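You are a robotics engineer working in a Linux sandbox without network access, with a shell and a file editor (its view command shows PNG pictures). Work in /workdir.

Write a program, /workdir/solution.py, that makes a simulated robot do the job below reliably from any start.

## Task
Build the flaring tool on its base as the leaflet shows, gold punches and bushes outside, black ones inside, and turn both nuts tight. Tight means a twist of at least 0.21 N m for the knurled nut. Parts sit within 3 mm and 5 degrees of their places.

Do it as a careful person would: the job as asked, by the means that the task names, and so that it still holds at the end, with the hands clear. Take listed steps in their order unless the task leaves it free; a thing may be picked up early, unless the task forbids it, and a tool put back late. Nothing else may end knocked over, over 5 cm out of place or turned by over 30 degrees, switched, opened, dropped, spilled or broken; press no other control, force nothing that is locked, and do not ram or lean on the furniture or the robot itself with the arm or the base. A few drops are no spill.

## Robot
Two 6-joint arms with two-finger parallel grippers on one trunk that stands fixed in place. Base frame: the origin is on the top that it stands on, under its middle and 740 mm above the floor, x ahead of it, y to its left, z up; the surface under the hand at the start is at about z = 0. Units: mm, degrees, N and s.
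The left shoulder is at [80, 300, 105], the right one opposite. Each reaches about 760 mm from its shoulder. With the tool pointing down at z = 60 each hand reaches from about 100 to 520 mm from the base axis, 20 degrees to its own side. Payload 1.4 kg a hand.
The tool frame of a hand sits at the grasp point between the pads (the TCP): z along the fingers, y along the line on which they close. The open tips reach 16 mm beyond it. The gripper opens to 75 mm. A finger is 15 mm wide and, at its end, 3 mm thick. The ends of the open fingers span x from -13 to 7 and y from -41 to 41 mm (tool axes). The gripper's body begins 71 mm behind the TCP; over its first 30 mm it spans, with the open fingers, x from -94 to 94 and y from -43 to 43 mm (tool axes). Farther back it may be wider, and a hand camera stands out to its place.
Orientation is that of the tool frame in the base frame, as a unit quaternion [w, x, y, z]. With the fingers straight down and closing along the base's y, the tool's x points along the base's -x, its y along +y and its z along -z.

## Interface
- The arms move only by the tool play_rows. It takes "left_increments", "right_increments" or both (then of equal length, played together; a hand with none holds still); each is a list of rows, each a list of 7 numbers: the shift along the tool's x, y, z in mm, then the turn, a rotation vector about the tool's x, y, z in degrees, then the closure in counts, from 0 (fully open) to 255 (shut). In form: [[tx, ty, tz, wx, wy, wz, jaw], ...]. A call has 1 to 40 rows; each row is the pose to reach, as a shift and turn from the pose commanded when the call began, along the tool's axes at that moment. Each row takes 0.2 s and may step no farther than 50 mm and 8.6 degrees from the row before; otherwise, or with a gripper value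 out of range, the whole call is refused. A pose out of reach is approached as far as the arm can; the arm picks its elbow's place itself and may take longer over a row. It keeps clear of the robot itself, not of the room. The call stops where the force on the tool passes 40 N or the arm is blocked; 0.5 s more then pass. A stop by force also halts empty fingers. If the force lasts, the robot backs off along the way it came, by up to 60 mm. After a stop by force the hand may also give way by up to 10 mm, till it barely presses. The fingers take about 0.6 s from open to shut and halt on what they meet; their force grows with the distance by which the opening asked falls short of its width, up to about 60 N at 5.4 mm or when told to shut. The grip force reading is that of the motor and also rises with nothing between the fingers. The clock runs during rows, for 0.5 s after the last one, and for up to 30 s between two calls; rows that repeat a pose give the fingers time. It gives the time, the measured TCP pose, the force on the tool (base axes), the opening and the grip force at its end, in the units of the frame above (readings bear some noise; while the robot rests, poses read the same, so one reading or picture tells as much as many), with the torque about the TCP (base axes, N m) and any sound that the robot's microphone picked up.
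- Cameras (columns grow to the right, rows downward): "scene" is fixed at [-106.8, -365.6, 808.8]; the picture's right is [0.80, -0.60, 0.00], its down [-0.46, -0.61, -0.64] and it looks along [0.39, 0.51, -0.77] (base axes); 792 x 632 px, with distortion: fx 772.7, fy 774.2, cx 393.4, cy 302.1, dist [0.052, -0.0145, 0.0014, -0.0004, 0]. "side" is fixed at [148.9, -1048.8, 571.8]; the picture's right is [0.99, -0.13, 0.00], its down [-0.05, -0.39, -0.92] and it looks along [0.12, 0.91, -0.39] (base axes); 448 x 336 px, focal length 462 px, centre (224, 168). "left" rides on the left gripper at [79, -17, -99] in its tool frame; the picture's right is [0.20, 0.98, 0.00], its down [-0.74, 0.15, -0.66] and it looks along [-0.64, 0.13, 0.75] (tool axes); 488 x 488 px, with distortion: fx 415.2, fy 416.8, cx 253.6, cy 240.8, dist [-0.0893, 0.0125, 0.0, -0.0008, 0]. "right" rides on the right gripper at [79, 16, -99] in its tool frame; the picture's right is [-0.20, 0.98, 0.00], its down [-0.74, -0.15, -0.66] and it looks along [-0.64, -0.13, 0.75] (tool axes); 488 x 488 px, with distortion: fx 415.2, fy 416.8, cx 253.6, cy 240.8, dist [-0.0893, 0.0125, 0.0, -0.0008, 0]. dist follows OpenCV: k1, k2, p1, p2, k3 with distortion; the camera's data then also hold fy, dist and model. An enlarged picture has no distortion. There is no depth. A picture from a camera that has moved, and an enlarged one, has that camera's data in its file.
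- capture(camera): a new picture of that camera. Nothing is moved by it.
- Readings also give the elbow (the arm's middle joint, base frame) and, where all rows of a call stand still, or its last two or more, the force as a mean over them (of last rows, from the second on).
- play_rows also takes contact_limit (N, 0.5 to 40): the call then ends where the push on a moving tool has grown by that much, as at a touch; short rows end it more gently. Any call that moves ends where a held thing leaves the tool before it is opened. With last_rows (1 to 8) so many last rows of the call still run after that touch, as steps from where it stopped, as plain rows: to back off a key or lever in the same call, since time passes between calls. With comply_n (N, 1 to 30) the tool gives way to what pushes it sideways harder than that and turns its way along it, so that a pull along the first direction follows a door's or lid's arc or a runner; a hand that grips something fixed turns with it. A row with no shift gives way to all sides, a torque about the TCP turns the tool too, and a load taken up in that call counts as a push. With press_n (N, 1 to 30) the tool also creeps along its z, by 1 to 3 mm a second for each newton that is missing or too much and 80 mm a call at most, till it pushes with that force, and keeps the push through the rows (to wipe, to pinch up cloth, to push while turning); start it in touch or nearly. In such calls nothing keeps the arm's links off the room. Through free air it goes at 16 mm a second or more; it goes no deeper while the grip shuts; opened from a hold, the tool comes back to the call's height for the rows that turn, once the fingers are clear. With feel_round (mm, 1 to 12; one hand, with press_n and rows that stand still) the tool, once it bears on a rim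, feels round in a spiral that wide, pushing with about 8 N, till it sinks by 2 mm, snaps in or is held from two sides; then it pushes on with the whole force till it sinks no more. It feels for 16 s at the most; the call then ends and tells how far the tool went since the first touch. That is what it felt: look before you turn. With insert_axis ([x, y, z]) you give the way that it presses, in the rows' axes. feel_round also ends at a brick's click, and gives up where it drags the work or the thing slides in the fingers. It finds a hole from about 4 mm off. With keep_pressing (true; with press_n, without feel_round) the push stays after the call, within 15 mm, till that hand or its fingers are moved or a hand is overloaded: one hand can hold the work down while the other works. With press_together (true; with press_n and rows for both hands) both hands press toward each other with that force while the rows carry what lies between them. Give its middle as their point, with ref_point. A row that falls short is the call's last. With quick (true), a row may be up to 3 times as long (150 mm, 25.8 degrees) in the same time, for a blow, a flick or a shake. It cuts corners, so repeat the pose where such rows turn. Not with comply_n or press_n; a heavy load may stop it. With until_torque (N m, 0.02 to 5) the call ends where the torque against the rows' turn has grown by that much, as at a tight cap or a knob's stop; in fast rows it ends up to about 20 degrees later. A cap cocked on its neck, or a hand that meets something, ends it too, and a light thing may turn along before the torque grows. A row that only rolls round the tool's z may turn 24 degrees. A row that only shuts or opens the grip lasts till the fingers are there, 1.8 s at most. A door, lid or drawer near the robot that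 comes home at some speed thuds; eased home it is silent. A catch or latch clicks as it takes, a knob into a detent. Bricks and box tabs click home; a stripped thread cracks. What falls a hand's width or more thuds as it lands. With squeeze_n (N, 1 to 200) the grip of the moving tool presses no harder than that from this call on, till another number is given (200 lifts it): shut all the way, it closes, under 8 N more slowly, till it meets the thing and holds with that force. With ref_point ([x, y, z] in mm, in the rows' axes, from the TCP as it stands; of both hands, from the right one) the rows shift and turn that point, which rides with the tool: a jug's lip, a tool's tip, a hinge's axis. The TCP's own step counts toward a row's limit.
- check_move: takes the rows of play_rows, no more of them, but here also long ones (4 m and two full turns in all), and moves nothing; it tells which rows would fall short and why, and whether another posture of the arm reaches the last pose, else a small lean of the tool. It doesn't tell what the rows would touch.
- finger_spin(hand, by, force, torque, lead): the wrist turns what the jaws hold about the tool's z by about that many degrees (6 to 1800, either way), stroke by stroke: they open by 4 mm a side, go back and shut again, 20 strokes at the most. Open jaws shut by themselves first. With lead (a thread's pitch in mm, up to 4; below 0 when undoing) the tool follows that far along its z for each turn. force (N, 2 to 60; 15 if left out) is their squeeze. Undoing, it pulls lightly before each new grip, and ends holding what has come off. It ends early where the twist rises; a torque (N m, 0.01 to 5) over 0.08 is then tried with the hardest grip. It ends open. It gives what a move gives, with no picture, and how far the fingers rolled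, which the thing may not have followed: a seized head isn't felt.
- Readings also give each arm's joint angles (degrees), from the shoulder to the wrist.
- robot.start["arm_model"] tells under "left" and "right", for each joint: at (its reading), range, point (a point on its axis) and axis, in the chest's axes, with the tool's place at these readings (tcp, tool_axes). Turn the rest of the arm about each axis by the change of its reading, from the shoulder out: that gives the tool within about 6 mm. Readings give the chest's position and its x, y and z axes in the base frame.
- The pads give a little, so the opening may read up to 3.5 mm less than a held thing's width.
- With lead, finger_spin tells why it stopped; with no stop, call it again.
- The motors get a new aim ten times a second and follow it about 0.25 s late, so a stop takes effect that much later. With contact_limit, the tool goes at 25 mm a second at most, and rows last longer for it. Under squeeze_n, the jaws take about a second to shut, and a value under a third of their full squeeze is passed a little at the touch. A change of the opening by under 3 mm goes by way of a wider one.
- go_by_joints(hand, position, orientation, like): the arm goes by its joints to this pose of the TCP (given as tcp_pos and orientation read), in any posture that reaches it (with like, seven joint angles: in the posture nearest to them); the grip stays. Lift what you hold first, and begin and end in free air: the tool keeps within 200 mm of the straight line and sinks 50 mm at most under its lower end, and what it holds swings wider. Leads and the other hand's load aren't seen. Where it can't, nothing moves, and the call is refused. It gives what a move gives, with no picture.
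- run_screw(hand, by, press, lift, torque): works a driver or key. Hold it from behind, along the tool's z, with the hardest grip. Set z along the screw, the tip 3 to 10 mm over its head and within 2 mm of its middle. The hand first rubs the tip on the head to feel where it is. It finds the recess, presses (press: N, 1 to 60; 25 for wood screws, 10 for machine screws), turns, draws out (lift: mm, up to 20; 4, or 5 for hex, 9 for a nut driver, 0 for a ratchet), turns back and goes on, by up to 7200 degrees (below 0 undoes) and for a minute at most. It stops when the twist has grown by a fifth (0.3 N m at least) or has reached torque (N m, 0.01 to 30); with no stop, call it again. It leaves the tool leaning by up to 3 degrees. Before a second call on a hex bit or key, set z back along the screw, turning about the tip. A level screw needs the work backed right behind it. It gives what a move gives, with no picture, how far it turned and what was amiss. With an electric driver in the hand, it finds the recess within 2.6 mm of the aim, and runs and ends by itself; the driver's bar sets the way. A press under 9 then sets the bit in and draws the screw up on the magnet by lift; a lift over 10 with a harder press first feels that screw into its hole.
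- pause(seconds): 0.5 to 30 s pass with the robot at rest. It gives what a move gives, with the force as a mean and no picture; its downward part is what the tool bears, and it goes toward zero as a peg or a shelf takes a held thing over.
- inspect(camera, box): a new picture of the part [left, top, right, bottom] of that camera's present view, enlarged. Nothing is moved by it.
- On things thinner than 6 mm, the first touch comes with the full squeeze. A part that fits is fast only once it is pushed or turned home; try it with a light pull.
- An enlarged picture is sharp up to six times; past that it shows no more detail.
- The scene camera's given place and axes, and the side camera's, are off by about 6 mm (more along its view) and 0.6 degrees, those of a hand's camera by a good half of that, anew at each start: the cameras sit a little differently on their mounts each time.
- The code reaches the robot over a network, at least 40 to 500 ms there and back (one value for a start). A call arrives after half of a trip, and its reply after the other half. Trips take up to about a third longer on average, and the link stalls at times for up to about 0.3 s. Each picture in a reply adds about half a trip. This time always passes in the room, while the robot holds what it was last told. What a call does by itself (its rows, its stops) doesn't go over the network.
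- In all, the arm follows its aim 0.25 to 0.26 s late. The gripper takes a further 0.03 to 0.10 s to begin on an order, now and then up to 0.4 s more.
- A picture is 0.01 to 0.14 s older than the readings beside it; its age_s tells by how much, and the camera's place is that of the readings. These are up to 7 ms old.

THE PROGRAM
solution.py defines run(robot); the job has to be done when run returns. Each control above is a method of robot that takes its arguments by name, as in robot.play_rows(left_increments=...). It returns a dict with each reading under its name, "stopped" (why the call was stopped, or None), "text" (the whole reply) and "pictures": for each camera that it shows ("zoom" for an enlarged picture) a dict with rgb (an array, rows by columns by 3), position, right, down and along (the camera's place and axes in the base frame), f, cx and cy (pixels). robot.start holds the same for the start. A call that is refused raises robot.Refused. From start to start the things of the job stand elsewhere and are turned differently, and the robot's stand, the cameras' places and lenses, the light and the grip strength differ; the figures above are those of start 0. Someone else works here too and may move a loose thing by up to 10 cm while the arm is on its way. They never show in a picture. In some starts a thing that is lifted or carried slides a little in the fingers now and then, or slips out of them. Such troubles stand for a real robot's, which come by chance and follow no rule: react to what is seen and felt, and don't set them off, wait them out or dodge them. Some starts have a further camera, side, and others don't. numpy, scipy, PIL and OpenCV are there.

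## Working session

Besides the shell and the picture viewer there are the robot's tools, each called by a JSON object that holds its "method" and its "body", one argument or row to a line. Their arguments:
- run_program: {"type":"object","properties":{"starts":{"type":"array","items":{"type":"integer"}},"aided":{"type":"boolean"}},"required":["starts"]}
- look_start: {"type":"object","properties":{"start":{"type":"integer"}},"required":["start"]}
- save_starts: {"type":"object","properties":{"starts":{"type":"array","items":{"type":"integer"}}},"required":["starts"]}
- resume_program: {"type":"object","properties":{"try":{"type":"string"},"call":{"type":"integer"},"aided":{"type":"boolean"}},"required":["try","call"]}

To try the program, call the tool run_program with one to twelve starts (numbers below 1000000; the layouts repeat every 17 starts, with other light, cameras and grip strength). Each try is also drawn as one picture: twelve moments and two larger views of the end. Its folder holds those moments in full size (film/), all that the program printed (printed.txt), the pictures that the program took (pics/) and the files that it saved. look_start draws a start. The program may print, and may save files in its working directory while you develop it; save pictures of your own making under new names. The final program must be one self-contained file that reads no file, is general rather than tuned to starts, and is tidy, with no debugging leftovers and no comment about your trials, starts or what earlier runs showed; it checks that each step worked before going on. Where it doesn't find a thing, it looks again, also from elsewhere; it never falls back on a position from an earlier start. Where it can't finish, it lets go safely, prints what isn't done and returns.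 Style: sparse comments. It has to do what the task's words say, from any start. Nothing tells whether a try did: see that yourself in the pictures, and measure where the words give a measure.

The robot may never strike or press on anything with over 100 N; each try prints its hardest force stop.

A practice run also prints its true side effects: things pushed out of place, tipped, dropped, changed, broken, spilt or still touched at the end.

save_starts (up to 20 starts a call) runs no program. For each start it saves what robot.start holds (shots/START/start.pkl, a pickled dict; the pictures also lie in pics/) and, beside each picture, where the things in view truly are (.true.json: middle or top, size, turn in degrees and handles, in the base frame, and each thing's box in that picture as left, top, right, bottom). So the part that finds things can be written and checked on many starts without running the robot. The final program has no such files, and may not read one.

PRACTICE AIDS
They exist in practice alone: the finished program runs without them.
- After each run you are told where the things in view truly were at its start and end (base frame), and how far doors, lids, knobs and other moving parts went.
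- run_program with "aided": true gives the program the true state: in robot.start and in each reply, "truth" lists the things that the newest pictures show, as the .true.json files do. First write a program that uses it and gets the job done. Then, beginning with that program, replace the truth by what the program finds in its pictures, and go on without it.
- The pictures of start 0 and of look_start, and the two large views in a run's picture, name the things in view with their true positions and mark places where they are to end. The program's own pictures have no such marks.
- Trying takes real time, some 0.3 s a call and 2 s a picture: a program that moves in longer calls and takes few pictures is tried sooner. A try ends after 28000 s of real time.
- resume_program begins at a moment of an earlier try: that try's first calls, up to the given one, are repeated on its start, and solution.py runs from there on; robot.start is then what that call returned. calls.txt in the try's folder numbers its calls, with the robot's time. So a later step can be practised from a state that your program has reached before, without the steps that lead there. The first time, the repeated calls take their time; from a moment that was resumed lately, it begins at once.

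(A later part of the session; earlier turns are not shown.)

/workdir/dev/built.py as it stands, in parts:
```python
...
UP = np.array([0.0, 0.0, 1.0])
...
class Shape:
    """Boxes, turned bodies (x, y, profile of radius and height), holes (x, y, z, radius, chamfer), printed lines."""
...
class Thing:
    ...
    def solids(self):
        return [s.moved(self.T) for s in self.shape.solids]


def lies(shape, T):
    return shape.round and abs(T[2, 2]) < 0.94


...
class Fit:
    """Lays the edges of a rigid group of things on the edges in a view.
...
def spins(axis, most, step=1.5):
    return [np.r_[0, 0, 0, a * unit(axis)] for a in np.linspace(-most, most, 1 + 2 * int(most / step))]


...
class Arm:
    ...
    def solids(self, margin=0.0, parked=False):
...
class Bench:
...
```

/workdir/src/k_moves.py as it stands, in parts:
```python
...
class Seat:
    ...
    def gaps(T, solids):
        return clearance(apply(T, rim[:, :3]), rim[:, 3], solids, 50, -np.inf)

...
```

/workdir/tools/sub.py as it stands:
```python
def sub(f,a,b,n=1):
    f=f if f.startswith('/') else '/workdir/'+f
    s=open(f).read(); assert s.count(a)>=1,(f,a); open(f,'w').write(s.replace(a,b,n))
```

```bash
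cd /workdir; cat src/h_plan.py src/i_bench.py; cat /tmp/dry.txt
```

```text
from g_find import *


# ---------------------------------------------------------------- choosing holds

STRAIGHT, CLEAR = 20, 0.6


def holds(shape, upright=True):
    """Poses that a part may have in the tool frame, and a cost for each."""
    if shape.round:
        most = 70 if upright else 135
        lean, depth, offset, roll = grid(np.arange(-most, most + 1, 5), (3, 7, 11, 13), [0], [0])
    else:
        lean, depth, offset, roll = grid(np.arange(-40, 41, 5), (7, 10.5, 13, 14.5), (-30, -15, 0, 15, 30),
                                         (-10, -5, 0, 5, 10))
    G = shift(z=depth) @ turn(1, lean) @ turn(0, roll) @ DOWN @ shift(-offset, 0, -shape.grip)
    return G, 0.4 * depth + 4 * np.maximum(depth - 12, 0) + 0.012 * offset ** 2 + 2.5 * abs(roll) + 0.05 * abs(lean)


def twins(shape, T):
    """Poses in which a part looks the same and the jaws could close on it about level."""
    if not shape.round:
        return T @ turn(2, [0, 180])
    if not lies(shape, T):
        return T @ turn(2, np.arange(0, 360, 15))
    out = T @ turn(2, heading(T[2, :2]) + (np.arange(-30, 31, 5) + [[0], [180]]).ravel())
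    return np.concatenate([out, out @ shift(z=shape.hi[2]) @ DOWN]) if shape in (DOWEL, SPRING, COLLAR) else out


class Site:
    """The ways in which an arm can come straight down to a part at T, or set it there, with each hold.

    The way down starts rise above T; its upper part may veer aside. The jaws may open at any of the heights
    in drops, or close askew by any of the angles in skews, which swings the part into line.
    """

    def __init__(self, arm, shape, G, T, rise, solids, gape, drops=(0,), skews=(0,), screens=(), veer=(0, 0)):
        self.arm, self.width, self.veer, self.stops = arm, min(shape.width + gape, FULL_OPEN), veer, {}
        self.checks = [(solids + Thing(shape, T).solids(), self.width), (solids, shape.width - 2)]
        poses = twins(shape, T)
        self.drop, skew, k = grid(drops, skews, range(len(poses)))
        grip = apply(poses[k.astype(int)], [(0, 0, shape.grip)])[:, 0].T
        self.poses = shift(*grip) @ turn(2, skew) @ shift(*-grip) @ poses[k.astype(int)]
        self.tool = self.poses @ inv(G)[:, None]
        self.rises = self.drop + (rise - self.drop) * np.array([0, 0.1, 0.25, 0.45, 0.7, 1])[:, None]
        slack = np.minimum(*[arm.slack(arm.solve(self.lift(z) @ self.tool)) for z in self.rises[[0, -1]]])
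        tilt = angle(self.tool[..., :3, 2], -UP)
        roll = abs(90 - angle(self.tool[..., :3, 1], UP)) * shape.round
        eyes = (self.lift(rise) @ self.tool @ arm.mount)[..., :3, 3]
        blind = sum(s.blocks(T[:3, 3] + rise * UP, eyes, -4) for s in screens)
        low = (shift(z=self.drop) @ self.tool)[..., 2, :]
        tips = low[..., 3] + TIP * low[..., 2] - 5 * abs(low[..., 0]) - shape.width / 2 * abs(low[..., 1])
        cost = (40 / np.maximum(slack, 1) + 0.05 * tilt + 0.6 * roll + 0.5 * self.drop + 0.25 * abs(skew) + 8 * blind
                + 0.3 * np.maximum(angle(eyes - T[:3, 3] - rise * UP, UP) - 65, 0) + 4 * np.maximum(0.5 - tips, 0))
        for failure in arm.failures:
            d = self.tool - failure
            cost = cost + 30 * np.exp(-(d[..., :3, 3] ** 2).sum(-1) / 150 - (d[..., :3, :3] ** 2).sum((-1, -2)) / 0.4)
        self.cost = np.where((slack > 1.5) & (tips > -1.5), cost, np.inf)

    def lift(self, z):
        return shift(*np.multiply.outer(self.veer, np.maximum(z - STRAIGHT, 0)), z)

    def best(self, hold, need=CLEAR):
        """The cheapest stop with this hold that leaves the needed clearance, or None."""
        if (hold, need) not in self.stops:
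            self.stops[hold, need] = None
            order = np.argsort(self.cost[hold])
            for part in np.split(order[np.isfinite(self.cost[hold, order])], [4, 16]):
                for (solids, width), z in itertools.product(self.checks, self.rises):
                    if len(part):
                        q = self.arm.solve(self.lift(z[part]) @ self.tool[hold, part])
                        part = part[(self.arm.gaps(q, solids, width, brush=4) > need) & (self.arm.slack(q) > 1)]
                if len(part):
                    q = self.arm.solve(self.lift(self.rises[:, part]) @ self.tool[hold, part])
                    own = self.arm.own_gaps(q, self.arm.hand_spheres(self.width)).min(0)
                    cost = self.cost[hold, part] + 2.5 * np.maximum(9 - own, 0)
                    self.stops[hold, need] = Stop(self, hold, part[cost.argmin()], cost.min())
                    break
        return self.stops[hold, need]


class Stop:
    def __init__(self, site, hold, k, cost):
        self.arm, self.cost, self.width, self.drop = site.arm, cost, site.width, site.drop[k]
        self.part, self.tool, self.rise = site.poses[k], site.tool[hold, k], site.rises[-1, k]
        self.lift = site.lift(self.rise)


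def best_pair(sites, hold_cost, need):
    """The cheapest hold that serves one of these pairs of sites: its cost, and the stop at the first site."""
    limit, best = np.inf, (np.inf, None)
    for pick, place in sites:
        bound = hold_cost + pick.cost.min(1) + place.cost.min(1)
        for hold in np.argsort(bound):
            if bound[hold] >= limit:
                break
            first = pick.best(hold, need)
            second = first and place.best(hold, need)
            if second and hold_cost[hold] + first.cost + second.cost < best[0]:
                best = hold_cost[hold] + first.cost + second.cost, first
                limit = best[0] - 2
    return best
from h_plan import *


# ---------------------------------------------------------------- what is known of the table

FIXTURES = ([rod((0, 0, 0), (0, 0, 110), 58), rod((0, 0, 60), (-170, 0, 560), 30)]
            + [box((20, y - 105, 0), (100, y + 105, 5)) for y in (-300, 300)])
FOLDS = [(-33, 120, 70), (-15, 120, 58), (-35, 110, 80), (5, 88, 80), (22, 70, 80), (38, 45, 80)]


class Bench:
    def __init__(self, robot):
        self.robot = robot
        self.arms = [Arm(robot, "left"), Arm(robot, "right")]
        self.scene_pose = camera_pose(robot.start["pictures"]["scene"])
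        self.things, self.base, self.board, self.leaflet = [], None, None, None
        self.screens, self.limits = [box((120, -900, 0), (900, 900, 112))], [680, 520, 520]
        self.white, self.refuted, self.hints = {}, [], []
        self.rng, self.setbacks, self.surveyed = np.random.default_rng(0), 0, False

    def other(self, arm):
        return self.arms[arm is self.arms[0]]

    def room(self, *but):
        far, left, right = self.limits
        walls = [box((far, -2000, 0), (2000, 2000, 900)), box((-900, left, 0), (2000, 2000, 900)),
                 box((-900, -2000, 0), (2000, -right - 60, 150))]
        return (FIXTURES + walls + self.screens
                + solids_of(t for t in self.things if t not in but and t.on not in self.arms))

    def obstacles(self, arm):
        return self.room() + self.other(arm).solids(30)

    def workspace(self, arm, *but):
        return self.room(*but) + self.other(arm).solids(20, parked=True)

    def airspace(self, arm):
        return self.obstacles(arm) + [BLANKET]

    def group(self, thing):
        return [thing] + [t for t in self.things if t.on is thing]

    def loose(self, shape=None):
        return [t for t in self.things if t.shape in ([shape] if shape else PINS + PLATES) and t.on in (None, self.board)]

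    def relocate(self, thing, T):
        move = T @ inv(thing.T)
        for t in self.group(thing):
            t.T = move @ t.T

    def go(self, arm, q, hold=1, width=None):
        if width and jaw_counts(width) != arm.jaw:
            arm.rise_clear(self.obstacles(arm), np.linspace(arm.width, width, 4), 2)
            arm.set_jaws(width)
        way = route(arm, arm.q, q, (self.room(), self.other(arm).solids(30), [BLANKET]))
        stopped = arm.cruise(way, self.obstacles(arm), hold)
        if stopped:
            raise Trouble("the %s arm was stopped: %s" % (arm.name, stopped))
        if arm.held is None:
            arm.resync()

    def park(self, arm):
        if travel(arm.q, arm.rest) > 6:
            self.go(arm, arm.rest)

    def unveil(self, P):
        """Folds both arms so that they hide few of these points from the scene camera."""
        for arm in self.arms:
            read, ranked, solids = arm.read, [], self.room() + self.other(arm).solids(40)
            for yaw, fold in itertools.product(range(-75, 91, 15), FOLDS):
                arm.read = np.array([yaw * arm.side, *fold, 0, 0.0])
                if arm.gaps(arm.read[None], solids, FULL_OPEN)[0] > 10:
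                    veiled = hidden(P, self.scene_pose[:3, 3], arm.solids(10)).sum()
                    ranked.append((veiled + 0.03 * travel(arm.read, arm.rest), list(arm.read)))
            arm.read = read
            if ranked and travel(arm.q, min(ranked)[1]) > 6:
                self.go(arm, np.array(min(ranked)[1]))

    def on_table(self, P):
        """Which points are where a part could be."""
        far, left, right = np.array(self.limits) - 15
        ok = (P[..., 0] < far) & (P[..., 1] < left) & (P[..., 1] > -right)
        for s in FIXTURES:
            ok &= s.distance(P * (1, 1, 0)) > 5
        if self.leaflet:
            x, y, _ = np.moveaxis(apply(LEAFLET_SLANT @ inv(self.leaflet.T), P), -1, 0)
            ok &= (x < 10) | (abs(y) > 220)
        return ok

    def scene_view(self, box=None):
        if box is None:
            picture = self.robot.capture(camera="scene")["pictures"]["scene"]
        else:
            picture = self.robot.inspect(camera="scene", box=[int(v) for v in box])["pictures"]["zoom"]
        view = View(picture, self.scene_pose)
        bodies = [Solid(s.T, s.half + 8, s.rounded) for s in FIXTURES] + self.arms[0].solids(10) + self.arms[1].solids(10)
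        view.paint([s.corners() for s in bodies], view.mask)
        return self.tinted(view, "scene", box is None)

    def hand_view(self, arm):
        view = arm.look()
        view.paint([s.corners() for s in FIXTURES + self.other(arm).solids() + arm.solids()[:1]], view.mask)
        return self.tinted(view, arm.name, True)

    def tinted(self, view, camera, whole):
        """Notes the table's colour in this camera."""
        if whole:
            uv = np.int32(grid(np.arange(4, view.size[0], 6), np.arange(4, view.size[1], 6)).T)
            x, y, _ = view.ground(uv).T
            bare = (view.mask | view.cover(self.things))[uv[:, 1], uv[:, 0]] == 0
            uv = uv[bare & (x > 60) & (x < self.limits[0] - 100) & (y < self.limits[1]) & (-y < self.limits[2] - 100)]
            if len(uv) > 200:
                self.white[camera] = np.median(view.rgb[uv[:, 1], uv[:, 0]], 0)
        view.white = self.white.get(camera, np.median(view.rgb, (0, 1)))
        return view

    def widen(self, view):
        """Moves the walls out as far as bare table is seen."""
        out, table = np.arange(500, 860, 10), colour_map(view, "table")
        for k, across in enumerate((np.arange(-500, 500, 20), np.arange(100, 700, 15), np.arange(100, 700, 15))):
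            a, b = np.meshgrid(out * (1, 1, -1)[k], across, indexing="ij")
            seen = sample(view, table, np.stack([a, b, 0 * a] if k == 0 else [b, a, 0 * a], -1)).sum(1) > 6
            self.limits[k] = int(max([self.limits[k], *(out[seen] - 15)]))

    def look_from(self, arm, point, distances, prefer=lambda sight: 0):
        """Takes an arm to where its camera has a clear view of a point; gives the line of sight, or None."""
        q, eyes, slant = viewpoints(arm, point, distances)
        cost = (2 * np.maximum(slant - 35, 0) + 0.15 * travel(q, arm.q) + prefer(unit(eyes - point))
                + 0.1 * norm(eyes - point, axis=1))
        cost += 100 * np.any([s.blocks(point, eyes) for s in self.room() if s.distance(point) > 8], 0)
        self.park(self.other(arm))
        k = first_free(arm, q, cost, self.airspace(arm), FULL_OPEN)
        if k is not None:
            self.go(arm, q[k], 3, FULL_OPEN)
            return unit(eyes[k] - point)

    def nearer(self, point):
        return self.arms[int(point[1] < 0)]
```

```bash
cd /workdir; cat src/j_survey.py
```

```text
from i_bench import *


# ---------------------------------------------------------------- the first look round

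def calibrate(bench):
    """Each arm looks at the base and the board from several sides."""
    calibration = Calibration(bench.arms)
    marks = {thing: calibration.landmark(thing.T) for thing in (bench.base, bench.board)}
    for arm in bench.arms:
        visited, good = [], 0
        bench.park(bench.other(arm))
        while good < 7 and len(visited) < 12:
            for target in [bench.board] * (arm.side > 0 and len(visited) % 3 != 2) + [bench.base]:
                point = target.T[:3, 3] + 30 * UP
                q, eyes, slant = viewpoints(arm, point, (280, 340, 420))
                cost = 3 * np.maximum(slant - 45, 0) + 0.15 * travel(q, arm.q) + 0.1 * norm(eyes - point, axis=1)
                cost -= np.min([travel(q, v) for v in visited], 0) if visited else 0
                k = first_free(arm, q, cost, bench.airspace(arm), FULL_OPEN)
                if k is not None:
                    break
            else:
                raise Trouble("the %s arm finds no place to look from" % arm.name)
            bench.go(arm, q[k], hold=3)
            if not visited:
                calibration.set_mount(arm, fit_fingertips(arm.look((110, 100, 400, 390))))
            visited.append(q[k])
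            view, used = bench.hand_view(arm), False
            for thing in sorted(marks, key=lambda t: t is not target):
                arm.repose(view)
                if thing is target or view.shows(view.project(thing.centre[None]))[0]:
                    group = bench.group(thing)
                    search, spin = (55, 6) if good + used == 0 else (25, 3) if good < 4 else (10, 0)
                    fit = Fit(view, group, (15, 15, 15, 3, 3, 3), bench.room(*group), reach=6 if good < 3 else 4,
                              search=search, tries=spins(view.eye - thing.centre, spin), keep=2)
                    if fit.support > 0.5 and fit.count > 150:
                        calibration.add(view, marks[thing], fit)
                        calibration.solve()
                        used = True
                        for t, mark in marks.items():
                            bench.relocate(t, calibration.pose(mark))
            good += used
        if good < 3:
            raise Trouble("the %s camera does not see the base" % arm.name)


WANTED = {PUNCH_PLATE: 1, BACKING_PLATE: 1, DIE_PLATE: 1, RACK: 1, DOWEL: 2, COLLAR: 2, SPRING: 2, NUT: 2,
          **{shape: 2 for shape in [*BUSH.values(), *PUNCH.values()]}}


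def missing(bench):
    return [shape for shape, count in WANTED.items() if sum(t.shape is shape for t in bench.things) < count]


def table_cells(bench):
    x, y = grid(*(np.arange(lo + 60, hi - 30, 22) for lo, hi in TABLE))
    P = np.stack([x, y, 0 * x], 1)
    P[:, 2] = floor_under(P, [t.solids()[0] for t in bench.things if not t.shape.round and t.shape is not LEAFLET]) + 6
    return P


def sees(bench, view, P):
    return view.shows(view.project(P), 12) & ~hidden(P, view.eye, solids_of(bench.things))


def tiles(bench, view, P):
    """Enlarged parts of the scene picture that cover these points."""
    uv, size = view.project(P), view.size / 3.2
    left = np.ones(len(uv), bool)
    while left.any():
        corners = np.clip(uv[left][::3] - size / 2, 0, view.size - size)
        holds = ((uv > corners[:, None] + 14 * (corners[:, None] > 0))
                 & (uv < corners[:, None] + size - 14 * (corners[:, None] + size < view.size - 1))).all(2)
        k = (holds & left).sum(1).argmax()
        if not (holds[k] & left).any():
            return
        left &= ~holds[k]
        yield bench.scene_view(np.r_[corners[k], corners[k] + size])


def overview(bench):
    """The scene camera's picture with the arms left out, and enlarged parts of it."""
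    P, whole, close = table_cells(bench), None, []
    for _ in range(5):
        bench.unveil(P[bench.on_table(P)])
        view = bench.scene_view()
        seen = sees(bench, view, P)
        whole = view.filled(whole) if whole else view
        bench.widen(whole)
        seen &= bench.on_table(P)
        close += tiles(bench, view, P[seen])
        uv = view.project(P)
        P = P[~seen & ((uv > 12) & (uv < view.size - 13)).all(1) & ~hidden(P, view.eye, solids_of(bench.things) + FIXTURES)]
        if bench.on_table(P).sum() < 15 or seen.sum() < 10:
            break
    return whole, close


def lookouts(bench, whole, close):
    """Wide views of the table, each with the closer views that go with it: the scene camera's, then the hands'."""
    yield whole, close
    P = table_cells(bench)
    P = P[bench.on_table(P)]
    unseen = ~np.any([sees(bench, view, P) for view in close], 0)
    for _ in range(2):
        while unseen.any():
            busy = np.min([norm(P[unseen] - t.centre, axis=1) for t in bench.things if t.shape is not LEAFLET], 0)
            crowd = (norm(P[unseen][:, None] - P[unseen], axis=2) < 110) @ (1 / (40 + busy) ** 2)
            point = bench.hints.pop(0) if bench.hints else P[unseen][crowd.argmax()]
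            unseen &= norm(P - point, axis=1) > 35
            arm = bench.nearer(point)
            if bench.look_from(arm, point, (230, 280, 330)) is not None:
                view = bench.hand_view(arm)
                unseen &= ~(sees(bench, view, P) & (norm(P - view.eye, axis=1) < 380))
                yield view, [view]
        unseen[:] = True


def look_over(bench, thing, spin=6):
    """Places a plate, the base or the parts block by views from two sides; tells whether it is there."""
    loose, group, sights = thing.shape in PLATES, bench.group(thing), []
    C = np.diag(np.square([8 + spin, 8 + spin, *((6, 5, 5) if loose else (2, 0.5, 0.5)), spin]))
    arm = bench.nearer(thing.centre)
    for search in (24 + spin, 8):
        for arm in (arm, bench.other(arm)):
            sight = bench.look_from(arm, thing.centre, (240, 290, 340), lambda s: 30 * abs(s @ thing.T[:3, 0]) + sum(
                2 * np.maximum(45 - angle(s, earlier), 0) for earlier in sights))
            if sight is not None:
                break
        else:
            break
        view, others = bench.hand_view(arm), bench.room(*group)
        fit = Fit(view, group, C, others, reach=5, search=search, tries=spins(UP, spin * (not sights), 2))
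        if fit.support < 0.48 or (loose and not looks_right(view, fit, others, 0.57)):
            break
        bench.relocate(thing, fit.T if loose else flat(*fit.T[:2, 3], 0, heading(fit.T[:2, 0])))
        C = fit.covariance + np.diag(np.square([1.6] * 3 + [0.5] * 3))
        sights.append(sight)
    return bool(sights)


def look_closely(bench, thing, least):
    """Checks a turned part from near by and from the side; tells whether it is there."""
    arm, others = bench.nearer(thing.centre), bench.room(thing)
    if bench.look_from(arm, thing.centre, (180, 220, 260), lambda sight: 5 * abs(angle(sight, UP) - 42)) is None:
        return least < 0.5
    view = arm.look_at(thing, 20)
    fit = Fit(view, [thing], (5, 5, 0.7, 0.7, 0.7, 4), others, search=12, tries=spins(UP, 12 * lies(thing.shape, thing.T), 4))
    if fit.support > least:
        thing.T = fit.T
    return fit.support > least or (least < 0.5 and fit_tumbled(view, thing, others).support > 0.65)


def forget(bench, thing):
    bench.things.remove(thing)
    bench.refuted.append(thing)
    bench.hints.append(thing.centre)


def search(bench, whole, close):
    """Looks round until every part is found."""
    for wide, close in lookouts(bench, whole, close):
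        bench.widen(wide)
        for shape in (s for s in missing(bench) if not s.round):
            worth, thing = find_slab(wide, shape, bench.things)
            if worth > 0.55 and bench.on_table(thing.centre):
                bench.things.append(thing)
                if shape in PLATES and not look_over(bench, thing):
                    bench.things.remove(thing)
        shapes = [s for s in missing(bench) if s.round]
        found = [f for view in close for f in find_pins(copy.copy(view), shapes, bench.things)] if shapes else []
        for worth, thing in sorted(found, key=lambda f: -f[0]):
            known = bench.things + bench.refuted * (wide.arm is None or worth < 0.92)
            fresh = all(norm(thing.centre - t.centre) > 9 for t in known if t.shape.round)
            if fresh and thing.shape in missing(bench) and bench.on_table(thing.centre):
                if worth > (1.12 if wide.arm else 1.05):
                    bench.things.append(thing)
                elif wide.arm:
                    there = look_closely(bench, thing, 0.48 if worth > 0.92 else 0.58)
                    log('  closely', thing.shape.name, thing.centre, round(worth, 2), there)
                    (bench.things if there else bench.refuted).append(thing)
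                elif all(norm(thing.centre - point) > 30 for point in bench.hints):
                    bench.hints.append(thing.centre)
        log('  missing', [s.name for s in missing(bench)], bench.limits)
        if missing(bench) in ([], [RACK]):
            break
    else:
        bench.refuted = []
    bench.hints = []


def survey(bench):
    bench.things, found = [], {}
    whole, close = overview(bench)
    for shape in (BOARD, BASE, LEAFLET):
        worth, thing = find_slab(whole, shape, bench.things)
        if worth > 0.55:
            found[shape] = thing
            bench.things += [thing] + (stocked(thing) if shape is BOARD else [])
    if BASE not in found or BOARD not in found:
        raise Trouble("cannot find the base and the parts block")
    bench.base, bench.board, bench.leaflet = found[BASE], found[BOARD], found.get(LEAFLET)
    for thing in (bench.base, bench.board):
        at = whole.ground(whole.project(thing.centre), thing.centre[2] - thing.T[2, 3])
        bench.relocate(thing, flat(*at[:2], 0, heading(thing.T[:2, 0])))
    bench.screens = [] if bench.leaflet else [box((540, -350, 0), (900, 450, 260))]
    calibrate(bench)
    now = [t for t in bench.things if t.shape is not LEAFLET]
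    fit = Fit(whole, now, (10, 10, 10, 0.8, 0.8, 0.8), reach=4, search=30, tries=spins(UP, 1.5))
    bench.scene_pose = inv(fit.move) @ bench.scene_pose
    for view in [whole] + close:
        view.T = bench.scene_pose
    if bench.leaflet:
        bench.leaflet.T = inv(fit.move) @ bench.leaflet.T
        bench.screens = [box((85, -213, 0), (160, 213, 140)).moved(bench.leaflet.T @ inv(LEAFLET_SLANT)),
                         box((0, -215, -5), (303, 215, 4)).moved(bench.leaflet.T)]
    bench.surveyed = True
    search(bench, whole, close)
```

```bash
cd /workdir; python3 tools/build.py /tmp/built.py; awk 'length>125{print NR": "$0}' /tmp/built.py; sleep 200; cat /tmp/dry.txt
```

```text
2412 lines; long: [257, 1635, 1887, 2381]
unused: []
twice: []
257: RACK = Shape("rack", "wood", [((-118, -105, 0), (118, 105, 11))] + [((-118, y - 6, 11), (118, y + 6, 22)) for y in (-25, 25)],
1635:     fit = Fit(view, [thing], (5, 5, 0.7, 0.7, 0.7, 4), others, search=12, tries=spins(UP, 12 * lies(thing.shape, thing.T), 4))
1887:             blockers = [t for t in loose if gaps(ways[k], t.solids()).min() < min(20, gaps(base.T[None], t.solids())[0] - 0.5)]
2381:     actions = [functools.partial(action, arm) for arm in bench.arms for action in (functools.partial(withdraw, bench), bench.park)]
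Done: the tool is built and both nuts are tight.
  stroke [291.7  81.2 110. ] 235 None
  stroke [291.7  81.2 109. ] 235 None
  stroke [291.7  81.2 108.1] 235 None
  stroke [291.7  81.2 107.1] 235 None
  stroke [291.7  81.2 106.1] 235 None
  stroke [291.7  81.2 105.1] 235 None
  stroke [291.7  81.2 104.1] 175 None
  nuts [(np.float64(103.4), np.float64(0.0), False), (np.float64(111.0), None, False)]
  stroke [198.1 -48.5 111. ] 240 None
  stroke [198.1 -48.5 110. ] 240 None
  stroke [198.1 -48.5 109. ] 240 None
  stroke [198.1 -48.5 108. ] 240 None
  stroke [198.1 -48.5 107. ] 240 None
  stroke [198.1 -48.5 106. ] 240 None
  stroke [198.1 -48.5 105. ] 240 None
  stroke [198.1 -48.5 104. ] 240 None
  stroke [198.1 -48.5 103. ] 208 None
  nuts [(np.float64(103.4), np.float64(0.0), False), (np.float64(102.1), np.float64(0.0), False)]
  stroke [291.7  81.2 103.4] 235 None
  stroke [291.7  81.2 102.4] 0 twist
  stroke [291.7  81.2 102. ] 0 twist
  nuts [(np.float64(102.0), np.float64(0.0), True), (np.float64(102.1), np.float64(0.0), False)]
  stroke [198.1 -48.5 102.1] 0 twist
  stroke [198.1 -48.5 102. ] 0 twist
  nuts [(np.float64(102.0), np.float64(0.0), True), (np.float64(102.0), np.float64(0.0), True)]
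Done: the tool is built and both nuts are tight.
  stroke [119.9 -72.9 110. ] 245 None
  stroke [119.9 -72.9 109. ] 245 None
  stroke [119.9 -72.9 107.9] 245 None
  stroke [119.9 -72.9 106.9] 245 None
  stroke [119.9 -72.9 105.9] 245 None
  stroke [119.9 -72.9 104.9] 245 None
  stroke [119.9 -72.9 103.9] 105 None
  nuts [(np.float64(103.4), np.float64(0.0), False), (np.float64(111.0), None, False)]
  stroke [ 270.4 -127.2  111. ] 245 None
  stroke [ 270.4 -127.2  110. ] 245 None
  stroke [ 270.4 -127.2  109. ] 245 None
  stroke [ 270.4 -127.2  107.9] 245 None
  stroke [ 270.4 -127.2  106.9] 245 None
  stroke [ 270.4 -127.2  105.9] 245 None
  stroke [ 270.4 -127.2  104.9] 245 None
  stroke [ 270.4 -127.2  103.9] 245 None
  stroke [ 270.4 -127.2  102.8] 168 None
  nuts [(np.float64(103.4), np.float64(0.0), False), (np.float64(102.1), np.float64(0.0), False)]
  stroke [119.9 -72.9 103.4] 245 None
  stroke [119.9 -72.9 102.4] 0 twist
  stroke [119.9 -72.9 102. ] 0 twist
  nuts [(np.float64(102.0), np.float64(0.0), True), (np.float64(102.1), np.float64(0.0), False)]
  stroke [ 270.4 -127.2  102.1] 0 twist
  stroke [ 270.4 -127.2  102. ] 0 twist
  nuts [(np.float64(102.0), np.float64(0.0), True), (np.float64(102.0), np.float64(0.0), True)]
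Done: the tool is built and both nuts are tight.
  stroke [159.2 -42.1 110. ] 245 None
  stroke [159.2 -42.1 109. ] 245 None
  stroke [159.2 -42.1 107.9] 245 None
  stroke [159.2 -42.1 106.9] 245 None
  stroke [159.2 -42.1 105.9] 245 None
  stroke [159.2 -42.1 104.9] 245 None
  stroke [159.2 -42.1 103.9] 105 None
  nuts [(np.float64(103.4), np.float64(0.0), False), (np.float64(111.0), None, False)]
  stroke [276.9  66.2 111. ] 240 None
  stroke [276.9  66.2 110. ] 240 None
  stroke [276.9  66.2 109. ] 240 None
  stroke [276.9  66.2 108. ] 240 None
  stroke [276.9  66.2 107. ] 240 None
  stroke [276.9  66.2 106. ] 240 None
  stroke [276.9  66.2 105. ] 240 None
  stroke [276.9  66.2 104. ] 240 None
  stroke [276.9  66.2 103. ] 208 None
  nuts [(np.float64(103.4), np.float64(0.0), False), (np.float64(102.1), np.float64(0.0), False)]
  stroke [159.2 -42.1 103.4] 245 None
  stroke [159.2 -42.1 102.4] 0 twist
  stroke [159.2 -42.1 102. ] 0 twist
  nuts [(np.float64(102.0), np.float64(0.0), True), (np.float64(102.1), np.float64(0.0), False)]
  stroke [276.9  66.2 102.1] 0 twist
  stroke [276.9  66.2 102. ] 0 twist
  nuts [(np.float64(102.0), np.float64(0.0), True), (np.float64(102.0), np.float64(0.0), True)]
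Done: the tool is built and both nuts are tight.
  stroke [290.9  53.6 110.2] 190 None
  stroke [290.9  53.6 109.4] 190 None
  stroke [290.9  53.6 108.6] 190 None
  stroke [290.9  53.6 107.8] 190 None
  stroke [290.9  53.6 107. ] 190 None
  stroke [290.9  53.6 106.2] 190 None
  stroke [290.9  53.6 105.5] 190 None
  stroke [290.9  53.6 104.7] 190 None
  stroke [290.9  53.6 103.9] 110 None
  nuts [(np.float64(103.4), np.float64(0.0), False), (np.float64(111.0), None, False)]
  stroke [132.7  30.  111. ] 240 None
  stroke [132.7  30.  110. ] 240 None
  stroke [132.7  30.  109. ] 240 None
  stroke [132.7  30.  108. ] 240 None
  stroke [132.7  30.  107. ] 240 None
  stroke [132.7  30.  106. ] 240 None
  stroke [132.7  30.  105. ] 240 None
  stroke [132.7  30.  104. ] 240 None
  stroke [132.7  30.  103. ] 208 None
  nuts [(np.float64(103.4), np.float64(0.0), False), (np.float64(102.1), np.float64(0.0), False)]
  stroke [290.9  53.6 103.4] 190 None
  stroke [290.9  53.6 102.6] 0 twist
  stroke [290.9  53.6 102. ] 0 twist
  nuts [(np.float64(102.0), np.float64(0.0), True), (np.float64(102.1), np.float64(0.0), False)]
  stroke [132.7  30.  102.1] 0 twist
  stroke [132.7  30.  102. ] 0 twist
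  nuts [(np.float64(102.0), np.float64(0.0), True), (np.float64(102.0), np.float64(0.0), True)]
3 t 48 669 1309
3   stroke [159.2 -42.1 111. ] 245 None
4 t 75 658 1256
4   stroke [119.9 -72.9 111. ] 245 None
7 t 76 694 1303
7   stroke [290.9  53.6 111. ] 190 None
15 t 74 707 1392
15   stroke [291.7  81.2 111. ] 235 None
```

```bash
cd /workdir; grep -c "^Done" /tmp/dry.txt; grep -n "Setback\|Trace\|Error" /tmp/dry.txt; grep -n -A2 '^RACK' src/b_shapes.py; cat src/b_shapes.py | sed -n 60,137p
```

```text
4
110:RACK = Shape("rack", "wood", [((-118, -105, 0), (118, 105, 11))] + [((-118, y - 6, 11), (118, y + 6, 22)) for y in (-25, 25)],
111-             pitch=0.5)
112-LEAFLET = Shape("leaflet", "paper", [((0, -209, -2), (298, 209, 0))], pitch=1.0,
            for a in np.arctan2(eye[1] - y, eye[0] - x) + np.arccos(min(r / far, 1)) * np.array([-1, 1]):
                P.append(np.stack(np.broadcast_arrays(x + r * np.cos(a), y + r * np.sin(a), z), 1))
                tangent.append(np.tile(UP, (len(z), 1)))
        return np.concatenate(P), np.concatenate(tangent)


def pin(name, colour, side, grip, bore=(), shank=0):
    """A turned part; side lists radius and height from the bottom up, grip is where the jaws take it."""
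    top = side[-1][1]
    shape = Shape(name, colour, turned=[(0, 0, [(0, 0)] + side + [(0, top)])], holes=[(0, 0, top, *bore)] if bore else [])
    shape.grip, shape.shank = grip, shank
    shape.spheres = np.c_[shape.hull[::2] * (0.95, 0.95, 1), np.full(len(shape.hull) // 2, 1.5)]
    return shape


def plate(name, colour, size, holes, turned=()):
    x, y, z = size
    shape = Shape(name, colour, [((-x / 2, -y / 2, 0), (x / 2, y / 2, z))], turned,
                  [(s * u, 0, z, r, 0.9) for u, r in holes for s in (-1, 1)], pitch=0.5)
    shape.grip = z / 2
    shape.spheres = grid(np.linspace(3 - x / 2, x / 2 - 3, int(x / 10)), np.linspace(3 - y / 2, y / 2 - 3, 5),
                         [4.5], [5]).T
    return shape


POST, PIN, OUTER, INNER, POST_TOP = 80, 50, 33, 11, 117
BASE = plate("base", "black", (200, 90, 22), [(PIN, 5.15)],
             [(s * POST, 0, [(0, 22), (7, 22), (7, 97), (5, 98.8), (5, 114.5), (4, POST_TOP), (0, POST_TOP)])
              for s in (-1, 1)])
DIE_PLATE = plate("die plate", "steel", (120, 40, 14), [(PIN, 5.15), (OUTER, 5.15), (INNER, 5.15)])
PUNCH_PLATE = plate("punch plate", "red", (196, 44, 14), [(POST, 7.3), (OUTER, 4.15), (INNER, 4.15)])
BACKING_PLATE = plate("backing plate", "steel", (196, 44, 8), [(POST, 7.3)])
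DOWEL = pin("dowel", "steel", [(3.85, 0), (5, 1.15), (5, 38.85), (3.85, 40)], 32, shank=16)
COLLAR = pin("collar", "gold", [(14, 0), (14, 9.5), (13.5, 10)], 5.5, (7.25, 0.9))
SPRING = pin("spring", "blue", [(12.5, 0), (12.5, 2.2), (12, 2.2), (12, 35.8), (12.5, 35.8), (12.5, 38)], 27, (7.5, 0))
NUT = pin("nut", "black", [(10.4, 0), (10.4, 5), (15.6, 5), (15.6, 16)], 10.5, (5.2, 0.9))
BUSH = {c: pin(c + " bush", c, [(4.2, 0), (5, 0.8), (5, 13), (7, 13), (7, 22.2), (6.2, 23)], 18.5, (1.3, 0), 13)
        for c in ("gold", "black")}
PUNCH = {c: pin(c + " punch", c, [(0.5, 0), (1.45, 1.9), (1.45, 12.1), (2.6, 12.1), (3.92, 13.4), (3.92, 30.1),
                                  (5.92, 30.1), (5.92, 39.2), (5.15, 40)], 35, shank=30) for c in ("gold", "black")}
GUIDE = pin("guide post", "steel", [(7, 0), (7, 97)], 58)
PLATES = [DIE_PLATE, PUNCH_PLATE, BACKING_PLATE]
PINS = [DOWEL, COLLAR, SPRING, NUT, *BUSH.values(), *PUNCH.values()]
BOARD = Shape("board", "wood", [((-104, -104, 0), (104, 104, 35))], pitch=0.5,
              turned=[(x, s * y, [(0, 35), (r, 35), (r, 40), (r - 1, 41), (0, 41)])
                      for x, y, r in ((26, 26, 6), (78, 26, 6), (78, 78, 4)) for s in (-1, 1)],
              holes=[(-26, y, 35, 4.2, 0.9) for y in (-78, -26, 26, 78)] + [(26, y, 35, 5.2, 0.9) for y in (-78, 78)])
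BOARD_STOCK = ([(BUSH["gold" if y > 0 else "black"], -78, y, 22) for y in (-78, -26, 26, 78)]
               + [(shape, x, s * y, 35) for shape, x, y in ((COLLAR, 26, 26), (SPRING, 78, 26), (NUT, 78, 78))
                  for s in (-1, 1)])
RACK = Shape("rack", "wood", [((-118, -105, 0), (118, 105, 11))] + [((-118, y - 6, 11), (118, y + 6, 22)) for y in (-25, 25)],
             pitch=0.5)
LEAFLET = Shape("leaflet", "paper", [((0, -209, -2), (298, 209, 0))], pitch=1.0,
                lines=[((8, y, 0), (268, y, 0)) for y in (-199, -100, 0, 100, 199)]
                + [((x, -199, 0), (x, 199, 0)) for x in (8, 95, 182, 268)])
LEAFLET_SLANT = turn(1, -60.5)


class Thing:
    staged = misses = 0

    def __init__(self, shape, T, on=None):
        self.shape, self.T, self.on = shape, T, on

    @property
    def centre(self):
        return apply(self.T, (self.shape.lo + self.shape.hi) / 2)

    def solids(self):
        return [s.moved(self.T) for s in self.shape.solids]


def lies(shape, T):
    return shape.round and abs(T[2, 2]) < 0.94


def solids_of(things):
    return [s for t in things for s in t.solids()]
```

```bash
cd /workdir; PYTHONPATH=tools python3 - <<'E'
from sub import sub
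sub('src/b_shapes.py','''RACK = Shape("rack", "wood", [((-118, -105, 0), (118, 105, 11))] + [((-118, y - 6, 11), (118, y + 6, 22)) for y in (-25, 25)],
             pitch=0.5)''','''RACK = Shape("rack", "wood", [((-118, -105, 0), (118, 105, 11))]
             + [((-118, y - 6, 11), (118, y + 6, 22)) for y in (-25, 25)], pitch=0.5)''')
sub('src/j_survey.py','''    fit = Fit(view, [thing], (5, 5, 0.7, 0.7, 0.7, 4), others, search=12, tries=spins(UP, 12 * lies(thing.shape, thing.T), 4))''','''    fit = Fit(view, [thing], (5, 5, 0.7, 0.7, 0.7, 4), others, search=12,
              tries=spins(UP, 12 * lies(thing.shape, thing.T), 4))''')
sub('src/k_moves.py','''            blockers = [t for t in loose if gaps(ways[k], t.solids()).min() < min(20, gaps(base.T[None], t.solids())[0] - 0.5)]''','''            blockers = [t for t in loose
                        if gaps(ways[k], t.solids()).min() < min(20, gaps(base.T[None], t.solids())[0] - 0.5)]''')
sub('src/m_main.py','''    actions = [functools.partial(action, arm) for arm in bench.arms for action in (functools.partial(withdraw, bench), bench.park)]
''','''    actions = [functools.partial(action, bench, arm) for arm in bench.arms for action in (withdraw, Bench.park)]
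''')
E
python3 tools/build.py /tmp/built.py; rm -rf old/src_035; cp -r src old/src_035; cmp solution.py dev/sol_full.py; cat dev/devrun.py | head -70; cat tools/stats.py
```

```text
2414 lines; long: []
unused: []
twice: []
"""dev only: logging of fits and moves, truth seeding"""
import sys,os,time,traceback; sys.path[:0]=['/workdir/dev','/workdir/src']
from truth import *
import c_vision
from draw import draw
np.set_printoptions(linewidth=200,suppress=True,precision=1)
LOG=open('log.txt','a'); T0=time.time(); N=[0]; ROBOT=[None]
def log(*a): print('%4d %4d'%(time.time()-T0,ROBOT[0].t if ROBOT[0] else 0),*a,file=LOG,flush=True)
CAP=[4500]
class Spy:
    def __init__(s,r): s.r=r; s.start=r.start; s.Refused=r.Refused; s.t=0; s.n=int(os.environ.get('N0',0)); ROBOT[0]=s; s.views=[]
    def __getattr__(s,k):
        f=getattr(s.r,k)
        def g(**kw):
            if time.time()-T0>CAP[0]: raise TimeoutError('dev cap')
            o=f(**kw); s.n+=1; s.t=o.get('time_s',s.t)
            if o.get('stopped'): log('   STOP',k,s.n,o['stopped'])
            if k=='finger_spin' or 'sound' in o.get('text','').lower() or any(w in o.get('text','') for w in('click','thud','crack','slid','left the','out of reach','short')): log('   TEXT',s.n,' | '.join(l for l in o['text'].split('\n') if not l.startswith(('left_','right_','chest','time_s')))[:400],o.get('left_joint angles'),o.get('right_joint angles'))
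            return o
        return g
PEND=[]
def flush_pics():
    views=[]
    for f in PEND:
        if not any(f.view.rgb is v.rgb for v in views): views.append(f.view)
    for v in views:
        os.makedirs('fits',exist_ok=True); n=getattr(v,'number',0)
        cv2.imwrite('fits/%04d.jpg'%n,draw(v,PEND,1.5 if v.size[0]<600 else 1,mask=False),[1,85])
        d={k:x for k,x in vars(v).items() if k not in('tone','fields','shades','arm','rgb','mask')}
        with open('fits/%04d.pkl'%n,'wb') as o: _P(o).dump((d,cv2.imencode('.png',v.rgb)[1],[f.args for f in PEND if f.view.rgb is v.rgb]))
    PEND.clear()
def load_fits(f):
    d,png,args=load(f); v=c_vision.View.__new__(c_vision.View); vars(v).update(d); v.rgb=cv2.imdecode(png,1)
    v.tone=cv2.GaussianBlur(16*np.sqrt(v.rgb.astype(np.float32)+8),(0,0),0.7); v.mask=cv2.imdecode(args[0][0],0); return v,[a[1:] for a in args]
_init=c_vision.Fit.__init__; _vinit=c_vision.View.__init__
def vinit(s,*a,**k):
    flush_pics(); _vinit(s,*a,**k); s.number=ROBOT[0].n if ROBOT[0] else 0
def init(s,view,things,*a,**k):
    if not QUIET[0]: s.args=(cv2.imencode('.png',view.mask)[1],[Thing(t.shape,t.T) for t in things],a,k)
    _init(s,view,things,*a,**k)
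    if not QUIET[0]:
        if PEND and PEND[-1].view.rgb is not view.rgb: flush_pics()
        PEND.append(s)
        log('   fit#%d %-13s sup %.2f sc %.2f n %d'%(getattr(view,'number',0),getattr(things[0].shape,'name','tips'),s.support,s.score,s.count),s.x,np.sqrt(np.diag(s.covariance))[:3].round(2))
QUIET=[False]
c_vision.Fit.__init__=init; c_vision.View.__init__=vinit
def start_number(): return int(os.getcwd().split('start')[-1].split('_')[0])
import builtins; builtins.log=log
def seed(bench):
    from b_shapes import BOARD,BASE,RACK,Thing,BOARD_STOCK
    L=layout(start_number()); B=board_pose(L)
    bench.board=Thing(BOARD,B); bench.base=Thing(BASE,base_pose(L)); bench.things=[bench.board,bench.base]
    bench.things+=[Thing(sh,B@shift(x,y,z),bench.board) for sh,x,y,z in BOARD_STOCK]
    for t in L:
        sh=NAMES[t['name']]
        if sh in (DOWEL,DIE_PLATE,PUNCH_PLATE,BACKING_PLATE): bench.things.append(Thing(sh,flat(*t['centre'],t['yaw'])@shift(z=-sh.hi[2]/2)))
        if sh is BACKING_PLATE:
            for s in (-1,1):
                T=flat(*t['centre'][:2],0,t['yaw'])@shift(y=90*s)
                if T[0,3]<t['centre'][0]: bench.things.append(Thing(RACK,T@turn(2,90)))
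    bench.walls=[box((600,-400,0),(900,500,300)),box((-300,max(B[1,3]+340,500),0),(900,1200,900))]
import b_shapes
SHAPES={s.name:s for s in list(vars(b_shapes).values())+list(b_shapes.BUSH.values())+list(b_shapes.PUNCH.values()) if isinstance(s,b_shapes.Shape)}
class _P(pickle.Pickler):
    def persistent_id(s,o):
        if isinstance(o,b_shapes.Shape): return o.name
        if isinstance(o,Spy): return 'robot'
class _U(pickle.Unpickler):
    def persistent_load(s,k): return ROBOT[0] if k=='robot' else SHAPES[k]
def save(o,name=None):
import sys,re,collections
for d in sys.argv[1:]:
    L=open(d+'/log.txt').read().split('\n'); cur=None; out=[]; sb=collections.Counter(); stops=[]
    for l in L:
        m=re.match(r'\s*(\d+)\s+(\d+) == (.*?) (left|right) ',l)
        if m: cur=[m.group(3),m.group(4)[0],0,'seat' in l,int(m.group(1))]; out.append(cur)
        if ' place ' in l and cur: cur[2]+=1
        if 'SETBACK' in l: sb[l.split('SETBACK ')[1][:60]]+=1
        if 'passed its limit' in l or 'blocked' in l: stops.append(re.sub(r'\s+',' ',l)[:110])
    print(d,'t',L[-2].split()[:2],' '.join('%s%s%s'%(o[0].replace('black ','b').replace('gold ','g').replace(' plate','P'),'' if o[3] else '>','' if o[2]<2 else '(x%d)'%o[2]) for o in out))
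    for k,v in sb.items(): print('     ',v,k)
    for s in stops[:6]: print('     ',s)
```

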